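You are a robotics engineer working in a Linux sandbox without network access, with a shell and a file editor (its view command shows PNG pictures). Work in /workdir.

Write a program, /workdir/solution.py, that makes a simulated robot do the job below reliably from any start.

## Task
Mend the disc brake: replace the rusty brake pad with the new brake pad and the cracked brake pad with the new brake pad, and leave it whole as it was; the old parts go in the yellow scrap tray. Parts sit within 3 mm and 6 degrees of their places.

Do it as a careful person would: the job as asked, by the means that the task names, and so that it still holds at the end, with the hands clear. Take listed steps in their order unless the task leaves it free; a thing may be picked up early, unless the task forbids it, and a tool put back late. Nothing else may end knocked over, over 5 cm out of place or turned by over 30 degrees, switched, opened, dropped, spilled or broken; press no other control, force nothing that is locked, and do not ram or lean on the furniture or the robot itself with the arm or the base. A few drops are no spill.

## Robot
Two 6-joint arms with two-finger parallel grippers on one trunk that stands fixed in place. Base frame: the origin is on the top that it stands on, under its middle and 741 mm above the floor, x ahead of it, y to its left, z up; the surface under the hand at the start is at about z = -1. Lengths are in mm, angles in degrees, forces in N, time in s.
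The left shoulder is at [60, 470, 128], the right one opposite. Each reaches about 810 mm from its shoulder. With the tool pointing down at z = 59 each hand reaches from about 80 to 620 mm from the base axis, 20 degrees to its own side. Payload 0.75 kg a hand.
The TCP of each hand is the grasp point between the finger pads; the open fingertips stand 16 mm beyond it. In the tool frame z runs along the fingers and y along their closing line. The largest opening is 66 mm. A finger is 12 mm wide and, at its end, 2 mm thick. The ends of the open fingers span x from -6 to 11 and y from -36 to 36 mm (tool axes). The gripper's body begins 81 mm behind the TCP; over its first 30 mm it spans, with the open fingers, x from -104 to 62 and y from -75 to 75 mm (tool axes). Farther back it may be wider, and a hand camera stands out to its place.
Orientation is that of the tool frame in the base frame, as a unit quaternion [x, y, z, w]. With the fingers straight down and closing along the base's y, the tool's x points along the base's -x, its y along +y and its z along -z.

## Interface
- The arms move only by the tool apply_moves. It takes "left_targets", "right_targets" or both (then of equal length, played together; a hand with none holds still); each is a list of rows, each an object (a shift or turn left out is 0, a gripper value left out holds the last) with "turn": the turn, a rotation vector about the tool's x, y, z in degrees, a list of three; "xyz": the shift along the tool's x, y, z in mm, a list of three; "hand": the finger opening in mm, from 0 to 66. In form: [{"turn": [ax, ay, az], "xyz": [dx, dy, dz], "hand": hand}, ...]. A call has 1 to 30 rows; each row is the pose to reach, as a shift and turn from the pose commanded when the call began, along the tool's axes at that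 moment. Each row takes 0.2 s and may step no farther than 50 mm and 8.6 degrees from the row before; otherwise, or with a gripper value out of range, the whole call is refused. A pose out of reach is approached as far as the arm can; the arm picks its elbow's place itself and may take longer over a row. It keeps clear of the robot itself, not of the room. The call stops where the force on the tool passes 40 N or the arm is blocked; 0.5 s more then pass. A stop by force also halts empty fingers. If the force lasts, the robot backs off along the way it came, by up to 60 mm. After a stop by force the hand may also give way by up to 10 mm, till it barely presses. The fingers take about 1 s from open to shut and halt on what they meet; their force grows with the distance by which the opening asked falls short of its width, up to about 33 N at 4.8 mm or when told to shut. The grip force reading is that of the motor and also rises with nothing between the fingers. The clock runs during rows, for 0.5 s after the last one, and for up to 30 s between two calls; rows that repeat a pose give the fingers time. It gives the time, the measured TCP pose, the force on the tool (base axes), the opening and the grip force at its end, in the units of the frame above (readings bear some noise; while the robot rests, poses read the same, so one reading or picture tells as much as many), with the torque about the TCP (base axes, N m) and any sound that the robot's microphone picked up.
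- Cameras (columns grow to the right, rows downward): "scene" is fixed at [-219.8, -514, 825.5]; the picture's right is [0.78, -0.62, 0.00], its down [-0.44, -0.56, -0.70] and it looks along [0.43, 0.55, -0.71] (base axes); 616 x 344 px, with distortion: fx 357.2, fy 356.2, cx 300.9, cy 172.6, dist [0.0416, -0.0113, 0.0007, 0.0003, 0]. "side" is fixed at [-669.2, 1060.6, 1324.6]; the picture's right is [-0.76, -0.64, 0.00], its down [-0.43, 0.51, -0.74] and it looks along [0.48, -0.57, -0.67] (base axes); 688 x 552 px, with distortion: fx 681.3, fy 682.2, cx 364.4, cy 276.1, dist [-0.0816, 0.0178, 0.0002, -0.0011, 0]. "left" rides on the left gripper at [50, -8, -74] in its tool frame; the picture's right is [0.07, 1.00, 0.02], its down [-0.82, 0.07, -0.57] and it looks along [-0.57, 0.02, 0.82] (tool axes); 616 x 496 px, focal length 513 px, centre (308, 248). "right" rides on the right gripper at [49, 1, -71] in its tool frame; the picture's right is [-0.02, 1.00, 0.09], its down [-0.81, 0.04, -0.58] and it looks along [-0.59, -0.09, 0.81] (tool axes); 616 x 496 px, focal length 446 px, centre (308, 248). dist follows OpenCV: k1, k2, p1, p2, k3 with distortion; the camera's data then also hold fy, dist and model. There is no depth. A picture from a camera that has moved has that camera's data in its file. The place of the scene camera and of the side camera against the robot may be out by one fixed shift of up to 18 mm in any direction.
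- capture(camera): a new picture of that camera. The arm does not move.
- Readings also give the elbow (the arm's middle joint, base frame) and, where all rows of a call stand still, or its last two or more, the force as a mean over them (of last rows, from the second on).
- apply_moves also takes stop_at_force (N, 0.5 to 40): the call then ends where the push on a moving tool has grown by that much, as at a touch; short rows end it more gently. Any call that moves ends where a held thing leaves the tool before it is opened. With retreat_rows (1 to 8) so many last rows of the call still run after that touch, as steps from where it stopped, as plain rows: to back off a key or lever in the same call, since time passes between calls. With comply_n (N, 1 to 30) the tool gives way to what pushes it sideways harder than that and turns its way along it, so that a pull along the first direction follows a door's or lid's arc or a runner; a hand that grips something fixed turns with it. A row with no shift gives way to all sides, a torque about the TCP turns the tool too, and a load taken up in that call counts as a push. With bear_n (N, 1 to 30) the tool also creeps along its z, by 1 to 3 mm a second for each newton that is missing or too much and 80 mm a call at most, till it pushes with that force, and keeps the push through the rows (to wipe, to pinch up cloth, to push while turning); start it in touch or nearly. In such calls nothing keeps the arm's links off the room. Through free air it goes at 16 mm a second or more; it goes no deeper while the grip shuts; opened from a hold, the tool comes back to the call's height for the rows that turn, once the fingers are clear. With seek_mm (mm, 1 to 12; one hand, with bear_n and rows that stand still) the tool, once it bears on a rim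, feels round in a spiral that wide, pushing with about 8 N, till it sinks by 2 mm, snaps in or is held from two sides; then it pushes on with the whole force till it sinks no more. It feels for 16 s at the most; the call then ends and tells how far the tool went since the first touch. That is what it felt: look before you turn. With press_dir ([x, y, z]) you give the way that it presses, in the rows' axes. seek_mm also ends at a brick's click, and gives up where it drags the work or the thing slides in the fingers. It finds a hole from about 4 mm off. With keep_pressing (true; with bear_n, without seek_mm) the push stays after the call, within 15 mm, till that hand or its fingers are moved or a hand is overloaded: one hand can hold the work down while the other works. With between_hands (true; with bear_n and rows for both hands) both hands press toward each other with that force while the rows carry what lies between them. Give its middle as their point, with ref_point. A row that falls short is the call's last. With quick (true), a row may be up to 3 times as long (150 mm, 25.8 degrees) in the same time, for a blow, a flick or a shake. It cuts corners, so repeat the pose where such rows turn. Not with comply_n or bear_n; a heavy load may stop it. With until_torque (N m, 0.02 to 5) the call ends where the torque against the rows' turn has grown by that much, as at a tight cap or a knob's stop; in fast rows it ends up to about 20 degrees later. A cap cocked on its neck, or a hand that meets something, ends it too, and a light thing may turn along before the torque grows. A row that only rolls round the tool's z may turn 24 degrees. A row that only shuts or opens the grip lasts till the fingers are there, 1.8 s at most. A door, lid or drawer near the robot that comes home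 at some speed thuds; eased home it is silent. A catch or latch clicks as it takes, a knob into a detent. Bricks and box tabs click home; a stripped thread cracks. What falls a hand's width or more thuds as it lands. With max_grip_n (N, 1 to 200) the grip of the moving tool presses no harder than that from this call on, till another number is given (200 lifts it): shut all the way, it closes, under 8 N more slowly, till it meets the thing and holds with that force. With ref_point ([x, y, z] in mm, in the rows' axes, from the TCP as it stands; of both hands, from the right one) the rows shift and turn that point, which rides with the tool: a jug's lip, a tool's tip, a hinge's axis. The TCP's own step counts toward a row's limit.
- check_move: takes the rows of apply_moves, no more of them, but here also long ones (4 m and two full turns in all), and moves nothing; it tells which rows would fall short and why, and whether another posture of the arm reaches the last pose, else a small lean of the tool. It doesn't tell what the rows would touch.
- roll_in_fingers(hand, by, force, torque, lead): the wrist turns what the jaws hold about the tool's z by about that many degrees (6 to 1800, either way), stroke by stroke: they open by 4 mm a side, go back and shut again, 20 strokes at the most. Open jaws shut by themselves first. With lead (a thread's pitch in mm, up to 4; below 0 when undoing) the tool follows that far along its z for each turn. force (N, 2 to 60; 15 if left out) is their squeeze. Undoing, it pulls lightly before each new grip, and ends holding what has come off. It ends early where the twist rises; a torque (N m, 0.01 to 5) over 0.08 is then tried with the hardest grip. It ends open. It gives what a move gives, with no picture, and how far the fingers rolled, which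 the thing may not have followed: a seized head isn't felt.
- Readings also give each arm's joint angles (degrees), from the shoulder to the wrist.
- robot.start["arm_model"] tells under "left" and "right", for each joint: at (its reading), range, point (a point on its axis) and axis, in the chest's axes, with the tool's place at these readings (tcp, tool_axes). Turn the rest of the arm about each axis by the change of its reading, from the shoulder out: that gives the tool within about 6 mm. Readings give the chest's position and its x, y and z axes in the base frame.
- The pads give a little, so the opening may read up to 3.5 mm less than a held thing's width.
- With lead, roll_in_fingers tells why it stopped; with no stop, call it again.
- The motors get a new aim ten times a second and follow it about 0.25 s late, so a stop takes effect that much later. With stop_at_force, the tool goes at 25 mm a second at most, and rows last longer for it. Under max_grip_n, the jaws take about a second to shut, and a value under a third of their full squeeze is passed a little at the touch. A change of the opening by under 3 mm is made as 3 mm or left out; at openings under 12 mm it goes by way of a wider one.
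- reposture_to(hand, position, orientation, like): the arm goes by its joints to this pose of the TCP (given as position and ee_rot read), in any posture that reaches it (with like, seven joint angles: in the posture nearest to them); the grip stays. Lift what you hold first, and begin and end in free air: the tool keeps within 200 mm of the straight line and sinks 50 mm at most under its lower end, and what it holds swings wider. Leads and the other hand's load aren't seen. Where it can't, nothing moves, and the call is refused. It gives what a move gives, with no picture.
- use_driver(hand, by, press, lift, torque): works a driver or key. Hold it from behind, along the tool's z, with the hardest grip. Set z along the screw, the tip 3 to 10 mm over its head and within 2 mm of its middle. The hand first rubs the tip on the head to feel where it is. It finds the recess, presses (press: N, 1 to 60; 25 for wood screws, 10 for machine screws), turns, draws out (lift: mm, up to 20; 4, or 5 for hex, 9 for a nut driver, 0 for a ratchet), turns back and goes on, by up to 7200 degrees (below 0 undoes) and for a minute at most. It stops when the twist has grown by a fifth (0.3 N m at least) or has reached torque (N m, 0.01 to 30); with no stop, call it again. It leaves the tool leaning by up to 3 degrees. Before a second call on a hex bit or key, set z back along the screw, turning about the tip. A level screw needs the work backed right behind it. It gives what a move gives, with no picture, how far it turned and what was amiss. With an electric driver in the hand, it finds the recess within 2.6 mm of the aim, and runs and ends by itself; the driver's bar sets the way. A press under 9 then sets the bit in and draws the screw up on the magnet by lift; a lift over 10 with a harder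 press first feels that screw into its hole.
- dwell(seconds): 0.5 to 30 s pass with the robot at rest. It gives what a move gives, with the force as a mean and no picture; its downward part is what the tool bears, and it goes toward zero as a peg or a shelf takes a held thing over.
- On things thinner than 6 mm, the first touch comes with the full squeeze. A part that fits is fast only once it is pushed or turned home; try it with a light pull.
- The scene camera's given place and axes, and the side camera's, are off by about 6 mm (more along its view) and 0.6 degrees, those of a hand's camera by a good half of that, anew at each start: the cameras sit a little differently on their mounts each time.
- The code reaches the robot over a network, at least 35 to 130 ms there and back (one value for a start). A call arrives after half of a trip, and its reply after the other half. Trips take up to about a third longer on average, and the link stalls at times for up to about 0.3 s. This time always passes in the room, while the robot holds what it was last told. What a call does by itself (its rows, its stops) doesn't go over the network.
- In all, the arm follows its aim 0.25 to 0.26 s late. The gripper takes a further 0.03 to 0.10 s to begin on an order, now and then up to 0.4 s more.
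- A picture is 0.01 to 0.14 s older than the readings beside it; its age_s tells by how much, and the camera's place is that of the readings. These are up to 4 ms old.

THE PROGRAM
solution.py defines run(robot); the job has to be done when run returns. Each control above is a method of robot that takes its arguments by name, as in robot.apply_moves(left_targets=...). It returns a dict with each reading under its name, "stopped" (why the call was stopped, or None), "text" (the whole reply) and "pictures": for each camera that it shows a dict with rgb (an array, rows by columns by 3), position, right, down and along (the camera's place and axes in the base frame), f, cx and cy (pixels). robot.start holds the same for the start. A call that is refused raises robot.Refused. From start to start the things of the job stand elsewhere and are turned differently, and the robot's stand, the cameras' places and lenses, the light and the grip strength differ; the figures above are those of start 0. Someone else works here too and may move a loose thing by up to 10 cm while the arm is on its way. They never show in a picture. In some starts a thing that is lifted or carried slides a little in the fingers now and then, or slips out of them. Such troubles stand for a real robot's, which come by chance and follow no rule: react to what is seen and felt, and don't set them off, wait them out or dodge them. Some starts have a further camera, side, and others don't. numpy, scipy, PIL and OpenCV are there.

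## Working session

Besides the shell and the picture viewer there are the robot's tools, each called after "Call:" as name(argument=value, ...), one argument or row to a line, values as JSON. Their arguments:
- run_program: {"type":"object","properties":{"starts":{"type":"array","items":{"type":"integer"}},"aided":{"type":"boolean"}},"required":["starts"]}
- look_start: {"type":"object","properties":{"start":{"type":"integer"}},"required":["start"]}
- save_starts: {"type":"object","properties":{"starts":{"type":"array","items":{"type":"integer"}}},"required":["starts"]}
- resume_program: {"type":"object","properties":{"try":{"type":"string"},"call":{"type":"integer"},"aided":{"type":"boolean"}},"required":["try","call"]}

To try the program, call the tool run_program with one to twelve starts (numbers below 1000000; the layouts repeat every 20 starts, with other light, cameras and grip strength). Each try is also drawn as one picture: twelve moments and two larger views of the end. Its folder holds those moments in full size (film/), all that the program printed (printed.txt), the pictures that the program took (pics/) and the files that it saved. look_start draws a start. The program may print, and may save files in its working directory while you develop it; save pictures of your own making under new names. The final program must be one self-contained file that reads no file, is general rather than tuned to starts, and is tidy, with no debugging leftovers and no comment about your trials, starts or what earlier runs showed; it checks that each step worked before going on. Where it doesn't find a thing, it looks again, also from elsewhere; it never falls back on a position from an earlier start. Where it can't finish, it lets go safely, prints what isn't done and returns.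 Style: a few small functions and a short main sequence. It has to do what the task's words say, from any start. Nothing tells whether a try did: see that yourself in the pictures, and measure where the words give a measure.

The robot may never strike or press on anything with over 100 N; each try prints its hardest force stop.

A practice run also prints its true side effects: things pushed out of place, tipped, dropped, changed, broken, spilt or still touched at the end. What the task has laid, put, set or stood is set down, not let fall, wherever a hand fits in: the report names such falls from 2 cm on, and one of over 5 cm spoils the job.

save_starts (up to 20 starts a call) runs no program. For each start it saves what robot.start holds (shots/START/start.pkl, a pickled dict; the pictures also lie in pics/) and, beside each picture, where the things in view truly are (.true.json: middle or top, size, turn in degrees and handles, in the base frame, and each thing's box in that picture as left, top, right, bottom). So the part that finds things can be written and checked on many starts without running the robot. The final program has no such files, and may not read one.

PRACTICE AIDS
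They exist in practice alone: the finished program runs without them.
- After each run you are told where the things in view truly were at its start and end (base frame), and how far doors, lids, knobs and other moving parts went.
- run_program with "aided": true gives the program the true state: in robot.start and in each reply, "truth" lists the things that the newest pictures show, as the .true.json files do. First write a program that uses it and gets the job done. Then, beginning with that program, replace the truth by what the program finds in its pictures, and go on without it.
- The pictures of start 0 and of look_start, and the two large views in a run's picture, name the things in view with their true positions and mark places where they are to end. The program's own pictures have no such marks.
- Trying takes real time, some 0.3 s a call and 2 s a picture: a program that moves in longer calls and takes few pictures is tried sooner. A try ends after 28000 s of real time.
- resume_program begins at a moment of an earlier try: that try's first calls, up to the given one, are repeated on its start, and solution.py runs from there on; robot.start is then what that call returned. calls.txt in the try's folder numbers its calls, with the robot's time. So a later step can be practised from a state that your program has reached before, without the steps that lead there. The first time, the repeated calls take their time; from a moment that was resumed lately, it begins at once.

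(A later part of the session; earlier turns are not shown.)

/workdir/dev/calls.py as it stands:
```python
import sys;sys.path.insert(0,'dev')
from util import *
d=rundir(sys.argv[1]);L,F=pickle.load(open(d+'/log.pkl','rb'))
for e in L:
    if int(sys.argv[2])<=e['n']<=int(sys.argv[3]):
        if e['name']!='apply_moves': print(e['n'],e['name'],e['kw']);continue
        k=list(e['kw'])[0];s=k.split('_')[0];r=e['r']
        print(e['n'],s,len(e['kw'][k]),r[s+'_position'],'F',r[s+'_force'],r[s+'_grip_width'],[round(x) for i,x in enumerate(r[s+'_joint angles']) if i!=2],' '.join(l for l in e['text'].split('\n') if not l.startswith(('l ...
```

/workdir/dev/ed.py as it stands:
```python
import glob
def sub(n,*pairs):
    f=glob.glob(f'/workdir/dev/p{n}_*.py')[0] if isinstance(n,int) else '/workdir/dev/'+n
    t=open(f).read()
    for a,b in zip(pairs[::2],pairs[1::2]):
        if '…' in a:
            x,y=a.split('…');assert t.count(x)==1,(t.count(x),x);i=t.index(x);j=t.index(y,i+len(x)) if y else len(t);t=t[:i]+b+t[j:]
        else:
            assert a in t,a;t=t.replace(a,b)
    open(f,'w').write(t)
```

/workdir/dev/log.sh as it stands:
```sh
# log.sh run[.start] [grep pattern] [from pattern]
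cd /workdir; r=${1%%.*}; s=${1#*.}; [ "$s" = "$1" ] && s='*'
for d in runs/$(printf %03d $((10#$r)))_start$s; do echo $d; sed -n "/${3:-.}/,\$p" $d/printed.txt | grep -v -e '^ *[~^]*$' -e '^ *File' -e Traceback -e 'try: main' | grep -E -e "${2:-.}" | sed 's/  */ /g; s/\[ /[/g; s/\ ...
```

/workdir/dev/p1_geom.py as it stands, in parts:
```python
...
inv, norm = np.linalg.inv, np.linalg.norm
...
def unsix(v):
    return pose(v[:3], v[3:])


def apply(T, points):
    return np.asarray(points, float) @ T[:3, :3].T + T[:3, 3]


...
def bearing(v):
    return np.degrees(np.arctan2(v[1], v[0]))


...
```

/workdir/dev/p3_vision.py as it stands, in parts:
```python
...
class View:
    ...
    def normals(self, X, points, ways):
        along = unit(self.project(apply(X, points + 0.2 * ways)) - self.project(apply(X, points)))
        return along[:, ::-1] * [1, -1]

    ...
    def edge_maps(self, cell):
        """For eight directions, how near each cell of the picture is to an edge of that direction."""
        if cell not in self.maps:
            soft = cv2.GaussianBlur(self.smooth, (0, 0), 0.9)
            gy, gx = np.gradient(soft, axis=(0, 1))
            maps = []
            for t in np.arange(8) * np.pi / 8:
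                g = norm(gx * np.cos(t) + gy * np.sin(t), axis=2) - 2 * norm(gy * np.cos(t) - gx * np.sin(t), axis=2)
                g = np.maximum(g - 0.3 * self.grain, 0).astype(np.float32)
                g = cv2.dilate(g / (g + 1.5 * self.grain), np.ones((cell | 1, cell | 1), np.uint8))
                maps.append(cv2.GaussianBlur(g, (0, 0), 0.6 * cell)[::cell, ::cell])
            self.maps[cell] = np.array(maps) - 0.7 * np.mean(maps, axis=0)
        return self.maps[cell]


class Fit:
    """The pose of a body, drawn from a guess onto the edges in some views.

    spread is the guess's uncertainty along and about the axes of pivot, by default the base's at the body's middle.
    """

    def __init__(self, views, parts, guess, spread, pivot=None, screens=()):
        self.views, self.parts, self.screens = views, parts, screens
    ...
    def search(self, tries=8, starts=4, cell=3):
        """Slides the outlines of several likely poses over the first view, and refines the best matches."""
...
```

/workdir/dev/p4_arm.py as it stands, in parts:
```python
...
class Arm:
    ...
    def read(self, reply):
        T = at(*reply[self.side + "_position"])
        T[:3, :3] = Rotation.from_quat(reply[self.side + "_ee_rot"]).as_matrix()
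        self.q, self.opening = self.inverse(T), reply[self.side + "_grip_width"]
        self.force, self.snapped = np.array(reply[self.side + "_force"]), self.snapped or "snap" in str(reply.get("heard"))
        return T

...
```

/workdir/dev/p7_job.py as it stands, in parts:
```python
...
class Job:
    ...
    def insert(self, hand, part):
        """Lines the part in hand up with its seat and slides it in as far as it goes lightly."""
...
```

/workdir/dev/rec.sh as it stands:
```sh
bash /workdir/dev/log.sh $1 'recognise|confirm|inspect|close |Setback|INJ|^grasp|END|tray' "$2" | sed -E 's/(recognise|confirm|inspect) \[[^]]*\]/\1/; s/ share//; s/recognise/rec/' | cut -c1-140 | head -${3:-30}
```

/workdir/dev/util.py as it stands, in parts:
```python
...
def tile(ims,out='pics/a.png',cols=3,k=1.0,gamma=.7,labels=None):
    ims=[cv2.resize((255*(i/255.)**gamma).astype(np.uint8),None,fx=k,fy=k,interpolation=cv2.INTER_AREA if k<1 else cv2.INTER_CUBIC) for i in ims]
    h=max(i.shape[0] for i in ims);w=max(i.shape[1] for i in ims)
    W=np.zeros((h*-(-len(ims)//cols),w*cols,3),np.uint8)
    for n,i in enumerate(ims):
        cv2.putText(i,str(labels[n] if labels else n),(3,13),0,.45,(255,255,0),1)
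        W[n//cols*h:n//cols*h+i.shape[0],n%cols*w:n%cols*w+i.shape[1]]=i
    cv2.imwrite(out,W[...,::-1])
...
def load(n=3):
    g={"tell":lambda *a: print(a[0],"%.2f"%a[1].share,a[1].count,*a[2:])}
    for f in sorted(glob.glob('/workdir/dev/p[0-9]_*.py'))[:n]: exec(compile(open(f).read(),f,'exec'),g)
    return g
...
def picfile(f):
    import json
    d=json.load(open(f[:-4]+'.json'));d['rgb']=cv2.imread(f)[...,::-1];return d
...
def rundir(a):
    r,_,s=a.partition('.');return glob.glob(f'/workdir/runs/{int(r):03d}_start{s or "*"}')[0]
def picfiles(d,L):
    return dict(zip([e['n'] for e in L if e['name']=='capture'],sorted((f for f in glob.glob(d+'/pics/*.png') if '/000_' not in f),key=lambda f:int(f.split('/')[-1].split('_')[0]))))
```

```bash
cd /workdir; cat > /tmp/v.py <<'E'
import sys;sys.path.insert(0,'dev')
from util import *
ims=[];lab=[]
for r,ns in (('26.24',(312,314,317,319,321,335)),('26.34',(401,403,406,408,410,416))):
    d=rundir(r);L,F=pickle.load(open(d+'/log.pkl','rb'));P=picfiles(d,L)
    for n in ns: ims.append(picfile(P[n])['rgb'][:370,120:490]);lab.append(f'{r} {n}')
tile(ims,cols=4,k=1,labels=lab)
E
python3 /tmp/v.py;  bash dev/rec.sh 26.27 'INJECTED pad pin' 42
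```

```text
runs/026_start27
 !! call 196 INJECTED pad pin [97 -35 208.]
Setback: the pad pin left the fingers.
208 inspect 0.30 554 fill 0.00 pad pin [3.7 -1.7 -0.5 0 -0.1 1.2]
214 rec 0.72 416 fill 0.79 pad pin 40 0 merit 103 [134.4 -55.8 9.7] [-0 -0.5 0.9]
216 confirm 0.72 813 
216 confirm 0.71 407 fill 0.85 101 [135 -54.7 4] [-0.1 -0.6 0.8]
 close 0.0 0.8038542766631468 [136.2 -56.1 8.3]
Setback: the pad pin has moved.
232 inspect 0.24 715 fill 0.17 pad pin [-5.7 3.1 0.3 -0.1 1.1 -1.3]
238 rec 0.73 414 fill 0.78 pad pin 40 0 merit 106 [134.9 -55.7 8.7] [-0 -0.5 0.9]
240 confirm 0.74 823 
240 confirm 0.76 415 fill 0.83 119 [134.9 -55.4 4.3] [-0 -0.5 0.9]
 close 14.670747666597872 0.8396860986547086 [136.8 -55.5 0.4]
Setback: something is in the way to the pad pin.
263 inspect 0.23 712 fill 0.16 pad pin [-5.9 1.3 -6.1 0.1 3.4 0.5]
269 rec 0.72 414 fill 0.82 pad pin 40 0 merit 111 [134.6 -55.8 8.7] [-0 -0.5 0.9]
271 confirm 0.72 820 
271 confirm 0.71 409 fill 0.84 101 [134.9 -54.6 3.7] [-0.1 -0.6 0.8]
 close 0.0 0.8659950317416505 [136.9 -54.9 8.6]
Setback: something is in the way to the pad pin.
293 inspect 0.31 556 fill 0.00 pad pin [3.9 -1.4 -0.2 0.1 0.3 0.9]
299 rec 0.71 414 fill 0.78 pad pin 40 0 merit 103 [134.6 -55.5 8.1] [-0 -0.5 0.9]
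301 confirm 0.70 827 
301 confirm 0.75 415 fill 0.83 114 [134.9 -55.1 3.8] [-0 -0.6 0.8]
 close 30.412726388088807 0.8760107816711591 [137.4 -53.8 -1.5]
Setback: something is in the way to the pad pin.
325 inspect 0.21 746 fill 0.12 pad pin [-5.8 2.7 -5.5 -0 3.5 1.9]
331 rec 0.72 414 fill 0.77 pad pin 40 0 merit 104 [134.6 -55.6 8.9] [-0 -0.5 0.9]
333 confirm 0.72 812 
333 confirm 0.74 410 fill 0.85 109 [134.8 -54.6 3.7] [-0.1 -0.5 0.8]
 close 0.0 0.8540350877192983 [136.6 -54.9 8.5]
Setback: something is in the way to the pad pin.
360 inspect 0.32 554 fill 0.00 pad pin [3.7 -1.5 -0.2 0 -0 1.2]
366 rec 0.73 414 fill 0.77 pad pin 40 0 merit 103 [134.7 -55.6 9] [-0 -0.5 0.9]
368 confirm 0.72 814 
368 confirm 0.70 408 fill 0.83 96 [135.1 -54.4 3.7] [-0.1 -0.5 0.8]
 close 69.67344873369687 0.7607521071968879 [135.7 -55.6 4.8]
grasp pad pin 0 11 4 off [1 -1.4 -1.8 0.1 0 2.9] opening 6.5 7.1
tray [195.7 275.8] [143.5 183.3] 7
grasp rusty pad 0 1 5 off [2.1 0.6 2.1 -0.2 0.6 0] opening 3.7 4.4
 !! call 443 INJECTED rusty pad [199 -15 260.]Traceback (most recent call last):
  File "/tmp/v.py", line 6, in <module>
    for n in ns: ims.append(picfile(P[n])['rgb'][:370,120:490]);lab.append(f'{r} {n}')
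                                    ~^^^
KeyError: 401
```

View /workdir/pics/a.png

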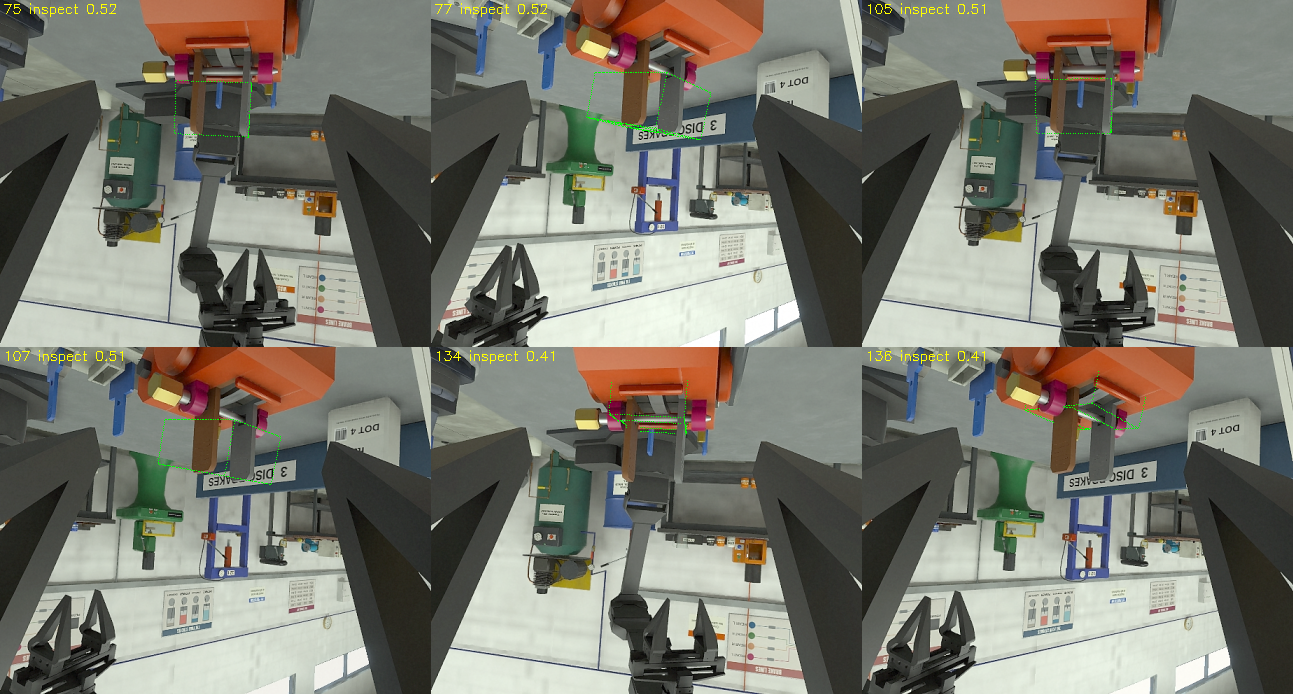

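```bash
cd /workdir; sed -i 's/401,403/400,403/' /tmp/v.py; python3 /tmp/v.py; python3 dev/calls.py 26.27 244 254 | cut -c1-200;  python3 dev/calls.py 26.27 276 284 | cut -c1-200; python3 dev/calls.py 26.27 343 351 | cut -c1-200
```

```text
244 capture {'camera': 'right'}
245 right 1 [137.8, -79.1, 37.9] F [-1.6, -3.1, 0.4] 19.8 [77, 8, 122, 6, 29, -17] 
246 right 1 [138.7, -81.5, 36.7] F [1.2, 5.3, -1.9] 19.8 [77, 7, 123, 6, 29, -16] 
247 right 2 [138.5, -80.5, 29.3] F [0.0, 0.7, 2.2] 19.8 [77, 8, 123, 6, 28, -17] 
248 right 2 [138.4, -79.8, 24.5] F [-4.0, -7.4, 10.8] 19.8 [77, 9, 124, 7, 26, -18] 
249 right 2 [138.7, -78.7, 24.6] F [-4.8, -12.6, 18.7] 19.8 [77, 9, 124, 7, 25, -18] 
250 right 3 [138.6, -80.0, 24.6] F [-6.5, -16.7, 15.9] 19.8 [77, 9, 124, 7, 26, -18] 
251 right 2 [138.8, -79.5, 24.6] F [-5.6, -11.1, 19.0] 19.8 [77, 9, 124, 7, 26, -17] 
252 right 1 [139.6, -79.3, 24.4] F [-0.2, 1.5, -1.6] 19.8 [77, 9, 124, 6, 26, -17] 
253 left 5 [218.8, 265.7, 332.0] F [1.7, -1.2, -0.2] 66.0 [50, -24, 95, 2, 96, 1] 
254 left 5 [214.4, 269.8, 381.6] F [-1.5, 3.2, -5.2] 66.0 [51, -22, 82, 2, 106, 1] 
276 right 1 [135.0, -102.0, 40.0] F [1.2, 0.7, -2.7] 35.6 [83, 1, 138, -54, 10, 42] 
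277 right 2 [135.6, -101.0, 33.9] F [-0.3, 0.3, 1.6] 35.6 [83, 2, 138, -65, 10, 53] 
278 right 2 [135.6, -101.8, 26.2] F [0.4, 1.0, 1.6] 35.6 [83, 3, 139, -75, 9, 63] 
279 right 2 [138.1, -100.4, 23.6] F [-3.3, -9.1, 10.9] 35.6 [83, 4, 139, -84, 10, 73] 
280 right 2 [138.0, -100.2, 23.2] F [-0.8, -8.8, 9.9] 36.3 [83, 4, 139, -83, 10, 71] 
281 right 2 [138.2, -100.0, 23.4] F [-0.7, -5.6, 11.4] 36.0 [83, 4, 139, -86, 10, 74] 
282 right 1 [138.3, -100.0, 23.3] F [-0.8, 0.8, -0.2] 35.6 [83, 4, 139, -85, 10, 72] 
283 left 5 [218.5, 265.1, 334.8] F [1.9, -0.8, 1.5] 66.0 [50, -25, 95, 3, 96, 1] 
284 left 5 [215.1, 270.2, 384.2] F [-1.1, 2.2, -4.1] 66.0 [50, -22, 82, 3, 106, 1] 
343 right 1 [134.4, -102.9, 39.9] F [1.5, -0.3, -2.4] 36.0 [80, 0, 137, -15, 10, 2] 
344 right 2 [135.7, -103.6, 33.1] F [0.6, -2.2, 0.9] 36.0 [80, 2, 136, -16, 11, 4] 
345 right 3 [136.6, -103.9, 26.2] F [1.3, -4.4, 1.7] 36.0 [80, 3, 136, -19, 11, 7] 
346 right 3 [137.9, -103.5, 22.4] F [-0.9, -8.8, 6.7] 36.0 [81, 4, 135, -29, 13, 17] 
347 right 2 [138.1, -103.3, 22.5] F [-2.9, -9.8, 14.8] 36.0 [81, 4, 135, -30, 13, 19] 
348 right 2 [137.8, -103.4, 22.3] F [0.5, -6.3, 18.4] 36.6 [81, 4, 136, -31, 12, 19] 
349 right 1 [138.9, -103.8, 22.5] F [1.5, -0.2, 0.2] 36.0 [81, 4, 136, -31, 12, 20] 
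350 left 5 [218.7, 263.7, 333.7] F [2.0, -1.5, 1.1] 66.0 [50, -25, 95, 3, 96, 1] 
351 left 5 [214.2, 267.6, 382.9] F [-2.7, 1.2, -4.3] 66.0 [51, -22, 82, 3, 105, 1] 
```

View /workdir/pics/a.png

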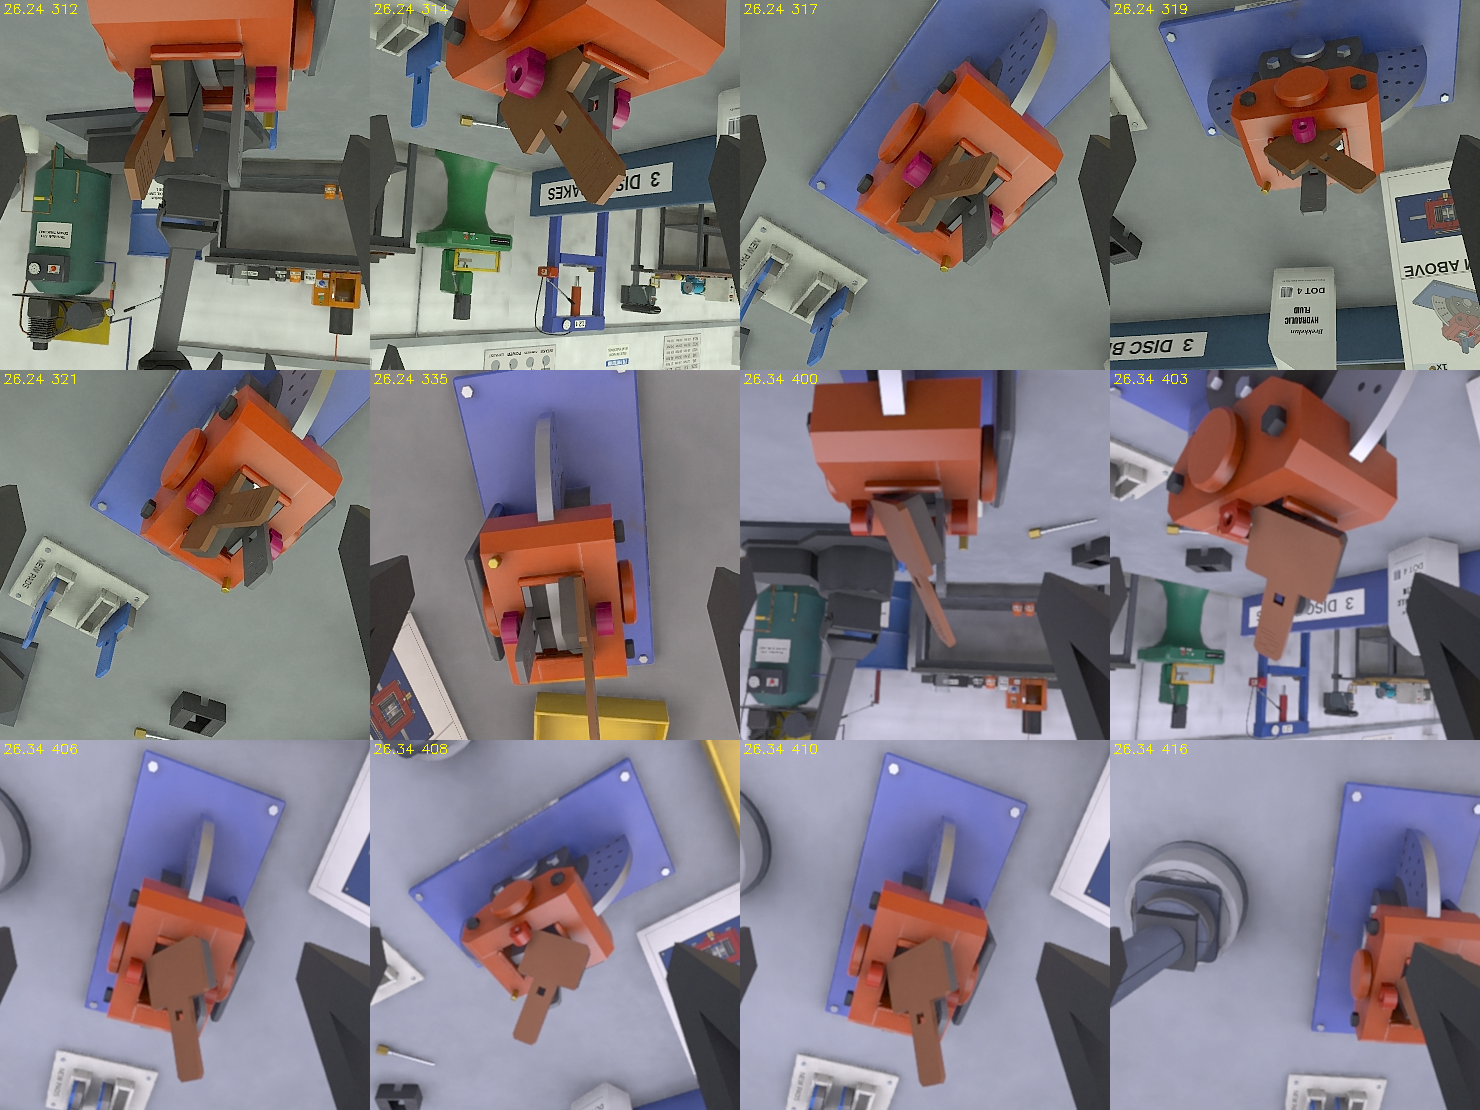

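```bash
cd /workdir/dev; cat > /tmp/e.py <<'E'
from ed import sub
sub(3,'''        return self.maps[cell]
''','''        return self.maps[cell]

    def matches(self, maps, cell, pixels, normals, r):
        """How well an outline matches edge maps when it is shifted by up to r cells each way."""
        every = len(pixels) // 250 + 1
        turns = np.round(bearing(normals[::every].T) / 22.5).astype(int) % 8
        padded = np.pad(maps, ((0, 0), (2 * r + 1, 2 * r + 1), (2 * r + 1, 2 * r + 1)))
        cells = np.clip(np.round(pixels[::every] / cell).astype(int), -r - 1, np.array(maps.shape[:0:-1]) + r) + r + 1
        return every * sum(padded[t, v:v + 2 * r + 1, u:u + 2 * r + 1] for t, (u, v) in zip(turns, cells))
''')
E
cat > /tmp/t.py <<'E'
import sys,re,time;sys.path.insert(0,'dev')
from util import *
g=load(7);globals().update({k:v for k,v in g.items() if not k.startswith('__')})
cases=[]
for d in sorted(glob.glob('runs/02[456]*')):
    L,F=pickle.load(open(d+'/log.pkl','rb'));P=picfiles(d,L);t=open(d+'/printed.txt').read()
    m=re.search(r'brake \[(.*?)\] s ([0-9.]+)',t);brake=unsix(np.array(m[1].split(),float));s=float(m[2]);last=None
    for m in re.finditer(r'^(\d+) inspect .*?fill [0-9.]+ ([a-z ]+) \[',t,re.M):
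        n,name=int(m[1]),m[2];fs=[f for f in F if f['at']==n and f['what']=='inspect']
        tn=name if name.startswith('pad') else name.split()[0]+' brake pad'
        tr=[x for f in fs for x in (L[f['n']-1]['r'].get('truth') or [])]
        if not cases: print(tr[:1])
        pos=[x.get('middle') for x in tr if x['name']==tn and x['middle'][2]>100]
        key=(name,str(pos[:1]))
        if key==last: continue
        last=key
        cases.append(dict(d=d,n=n,name=name,brake=brake,s=s,views=[(P[f['n']],f['cam']) for f in fs],pos=pos[:1],
           others=sorted({(x['name'],tuple(x['middle'])) for x in tr if 'pad' in x['name'] and x['name']!=tn and x['middle'][2]>100})))
        print(len(cases)-1,d[5:],n,name,[apply(inv(brake),p).round() for p in pos[:1]])
pickle.dump(cases,open('/tmp/cases.pkl','wb'))
E
cd ..; python3 /tmp/t.py | awk '{if($NF=="[]") printf "%s ",$1; else print "\n"$0}'
```

```text
[{'name': 'new brake pad', 'centre': [118.0, -339.0, 47.0], 'size': [52.0, 13.0, 92.0], 'yaw': -105.0, 'tilt': 0, 'foot_top_z': [1.0, 93.0]}]Traceback (most recent call last):
  File "/tmp/t.py", line 13, in <module>
    pos=[x.get('middle') for x in tr if x['name']==tn and x['middle'][2]>100]
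                                                          ~^^^^^^^^^^
KeyError: 'middle'
```

```bash
cd /workdir; ls; ls dev; cat dev/build.sh; wc -l dev/p*.py dev/dbg.py; cat dev/p1_geom.py dev/p2_shapes.py
```

```text
__pycache__
dev
old
pics
runs
shots
solution.py
start0
ba0.py
base0.py
brief.sh
build.sh
calls.py
caps.py
dbg.py
drops.py
ed.py
fits.py
ibuild.sh
inject.py
last.sh
lead.py
log.sh
mont.py
p1_geom.py
p2_shapes.py
p3_vision.py
p4_arm.py
p5_find.py
p6_hand.py
p7_job.py
rec.sh
show.py
t1.py
t10.py
t11.py
t12.py
t2.py
t3.py
t4.py
t5.py
t6.py
t7.py
t8.py
t9.py
util.py
x1.py
x2.py
x3.py
zoom.py
cd /workdir; cat dev/p[1-9]_*.py dev/dbg.py > solution.py; python3 -m py_compile solution.py && wc -l solution.py
   65 dev/p1_geom.py
  128 dev/p2_shapes.py
  179 dev/p3_vision.py
  185 dev/p4_arm.py
   53 dev/p5_find.py
  147 dev/p6_hand.py
  438 dev/p7_job.py
   39 dev/dbg.py
 1234 total
"""Mends a disc brake: cover off, pin out, old pads to the tray, new pads in, pin in, cover on.

Poses are 4 x 4 matrices, lengths mm, angles degrees. The brake's frame has its origin in the middle
of the caliper's top, x along the pin from head to tip, and z up.
"""
import functools
import time

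import cv2
import numpy as np
from scipy.optimize import least_squares
from scipy.spatial import ConvexHull
from scipy.spatial.transform import Rotation

inv, norm = np.linalg.inv, np.linalg.norm


# ---------------------------------------------------------------- poses

def pose(shift=(0, 0, 0), turn=(0, 0, 0)):
    T = np.eye(4)
    T[:3, :3] = cv2.Rodrigues(np.radians(np.array(turn, float)))[0]
    T[:3, 3] = shift
    return T


def at(x=0, y=0, z=0):
    return pose((x, y, z))


def rot(x=0, y=0, z=0):
    return pose(turn=(x, y, z))


def six(T):
    """Shift and rotation vector of a pose."""
    return np.r_[T[:3, 3], Rotation.from_matrix(T[:3, :3]).as_rotvec(degrees=True)]


def unsix(v):
    return pose(v[:3], v[3:])


def apply(T, points):
    return np.asarray(points, float) @ T[:3, :3].T + T[:3, 3]


def unit(v):
    return v / np.maximum(norm(v, axis=-1, keepdims=True), 1e-9)


def middle(T):
    return T[:3, 3]


def bearing(v):
    return np.degrees(np.arctan2(v[1], v[0]))


def gap(A, B):
    """The distance and the angle between two poses."""
    step = six(inv(A) @ B)
    return norm(step[:3]), norm(step[3:])


# ---------------------------------------------------------------- shapes

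class Shape:
    """Convex solids with points along their edges. Blanks only hide things.

    Lines are (points, normal) drawn on faces; one with a null normal is the gleam along a polished rod.
    """

    def __init__(self, solids, blanks=(), lines=(), scale=1.0, step=1.5, seams=True):
        self.planes, corners, edges = [], [], []
        for k, solid in enumerate([*solids, *blanks]):
            hull = ConvexHull(np.array(solid, float) * scale)
            self.planes.append(np.unique(hull.equations.round(5), axis=0))
            if k < len(solids):
                for a, b in ((a, b) for a, near in enumerate(hull.neighbors) for b in near if a < b):
                    na, nb = hull.equations[[a, b], :3]
                    if na @ nb < 0.9999:
                        edges.append((*np.intersect1d(hull.simplices[a], hull.simplices[b]) + len(corners), na, nb))
                corners += list(hull.points)
        for line, normal in lines:
            edges += [(len(corners) + i, len(corners) + i + 1, normal, normal) for i in range(len(line) - 1)]
            corners += list(np.array(line, float) * scale)
        self.corners = np.array(corners)
        rows = []
        for i, j, na, nb in edges:
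            a, b = self.corners[i], self.corners[j]
            n = int(np.clip(round(norm(b - a) / step), 1, 45))
            rows += [np.r_[a + (b - a) * t, unit(b - a), na, nb] for t in (np.arange(n) + 0.5) / n]
        rows = np.array(rows)
        self.points, self.ways, self.na, self.nb = np.split(rows if seams else rows[self.holds(rows[:, :3]) < 2], 4, axis=1)
        bend = (self.na * self.nb).sum(1)
        self.sharp, self.gleams = (bend < 0.88) | (bend > 0.9999), ~self.na.any(1)

    def entries(self, eye, points):
        """For each solid, the share of the way from the eye to each point at which it is met (inf if not)."""
        shares = np.full((len(self.planes), len(points)), np.inf)
        for row, planes in zip(shares, self.planes):
            slope = (points - eye) @ planes[:, :3].T + 1e-9
            t = -(planes[:, :3] @ eye + planes[:, 3]) / slope
            first = np.where(slope < 0, t, 0).max(1, initial=0)
            np.copyto(row, first, where=first < np.where(slope > 0, t, 1).min(1, initial=1))
        return shares

    def hides(self, eye, points):
        return (self.entries(eye, points) < 1).any(0)

    def holds(self, points):
        """For each point, in how many of the solids it lies."""
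        return sum((points @ planes[:, :3].T + planes[:, 3] < 0.05).all(1) for planes in self.planes)

    def outline(self, eye):
        """Indices of the edge points that show from the eye."""
        to_eye = unit(eye - self.points)
        a, b = (self.na * to_eye).sum(1) > 0, (self.nb * to_eye).sum(1) > 0
        i = np.flatnonzero((a ^ b) | (a & b & self.sharp) | self.gleams)
        return i[~self.hides(eye, self.points[i] + 0.6 * to_eye[i] + 0.05 * (self.na[i] + self.nb[i]))]


def box(x, y, z):
    """Corners of a box; each span is a pair, or one number for a half width."""
    x, y, z = (s if np.ndim(s) else (-s, s) for s in (x, y, z))
    return [(a, b, c) for a in x for b in y for c in z]


def slab(x, half):
    """A prism along x, from the half of its (y, z) profile."""
    return [(a, s * y, z) for a in x for s in (-1, 1) for y, z in half]


def rod(x, radius, y=0.0, z=0.0, sides=20):
    """A prism or cone along x, with a corner on top."""
    angles = np.arange(sides) * 2 * np.pi / sides
    return [(a, y + r * np.sin(t), z + r * np.cos(t)) for a, r in zip(x, np.broadcast_to(radius, len(x))) for t in angles]


def square(x, y, z):
    """The outline of a level rectangle, as a line of a Shape."""
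    return [(-x, -y, z), (x, -y, z), (x, y, z), (-x, y, z), (-x, -y, z)], (0, 0, 1)


@functools.lru_cache
def finger_shapes(opening):
    """The fingers in the tool frame: their outline as the hand's camera sees it, and their bulk."""
    def pair(points):
        return [(np.array(points) + [0, opening / 2, 0]) * [1, s, 1] for s in (-1, 1)]

    rim = [(-13.75, 2.88, -25), (-1.36, 0, 16), (8.6, 0, 16), (8.6, 1.5, 16), (17.32, 18.04, -25)]
    middle = box((-14.7, 18.6), (2, 19), (-25,))
    bulk = [middle + box((-2.2, 9.4), (-0.7, 2.2), (16.7,)), middle + box((-24, 21.5), (4.5, 31), (-42, -62)),
            box((10, 22.3), (4.5, 30), (-37.5, -60))]
    return (Shape([], lines=[(line, (0.6, 0, -0.8)) for line in pair(rim)], step=0.5),
            Shape([solid for points in bulk for solid in pair(points)], step=10))


def caliper_shape(s):
    """The caliper with its disc and base plate."""
    body = slab((-40.7, 40.7), [(50.4, 0), (60, -10), (60, -36.1), (38.5, -52.7)])
    plate = box(67.6, 140, (-136, -127.2))
    disc = slab((-4.9, 4.9), [(108.2 * np.cos(t), 108.2 * (np.sin(t) - 1)) for t in np.radians(np.arange(0, 90, 6))])
    pistons = [rod((k * 40.7, k * 49.5), 21.8, z=-26.9, sides=32) for k in (-1, 1)]
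    bosses = [rod((k * 25, k * 34.8), 8.7, z=9.5) for k in (-1, 1)]
    bolts = [rod((-45, -40.7), 7, k * 47.5, -24, 8) for k in (-1, 1)]
    rails = [box(19, (k * 28.5, k * 32), (0, 4)) for k in (-1, 1)]
    bracket, nipple, hub = box((47, 55), 45, (-127.2, -20)), box((27, 35), (-52.5, -44.5), (0, 11.5)), rod((-30, 0), 58, 0, -126, 12)
    window = [([(k * 20.5, -27.5, 0), (k * 20.5, 27.5, 0)], (0, 0, 1)) for k in (-1, 1)]
    return Shape([body, plate, disc, *pistons, *bosses], [*bolts, *rails, bracket, nipple, hub], window, s)


def cover_shape(s):
    return Shape([box(23.6, 35.6, (0, 33))], lines=[square(21.2, 14.8, 33), (square(21.2, 33.2, 0)[0], (0, 0, -1))], scale=s)


def pin_shape(s):
    head, neck = rod((-59.6, -44.1), 7.8, z=9.5), rod((-44.1, -34.8), 4.3, z=9.5)
    shaft = [(x, 0, 9.5) for x in np.linspace(-34, 38.7, 5)], (0, 0, 0)
    return Shape([head, neck], lines=[shaft], scale=s, step=0.5)


def pad_shape(s):
    x = (-19.73, -15.26)
    tab = slab(x, [(10.7, -2.3), (10.7, 50.8), (7.8, 54.9)])
    back = slab(x, [(25.4, -1.3), (27.3, -3.2), (27.3, -38.5), (25.4, -40.5)])
    lining = box((x[1], -5.6), 26.4, (-39.5, -5.4))
    hole = [([(a, y, z + 8.6) for y, z, _ in square(3.9, 3.9, 0)[0]], (k, 0, 0)) for a, k in zip(x, (-1, 1))]
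    groove = [([(-5.6, y, -39.5), (-5.6, y, -5.4)], (1, 0, 0)) for y in (-0.8, 0.8)]
    return Shape([tab, back, lining], lines=hole + groove, scale=s, step=1.0, seams=False)
```

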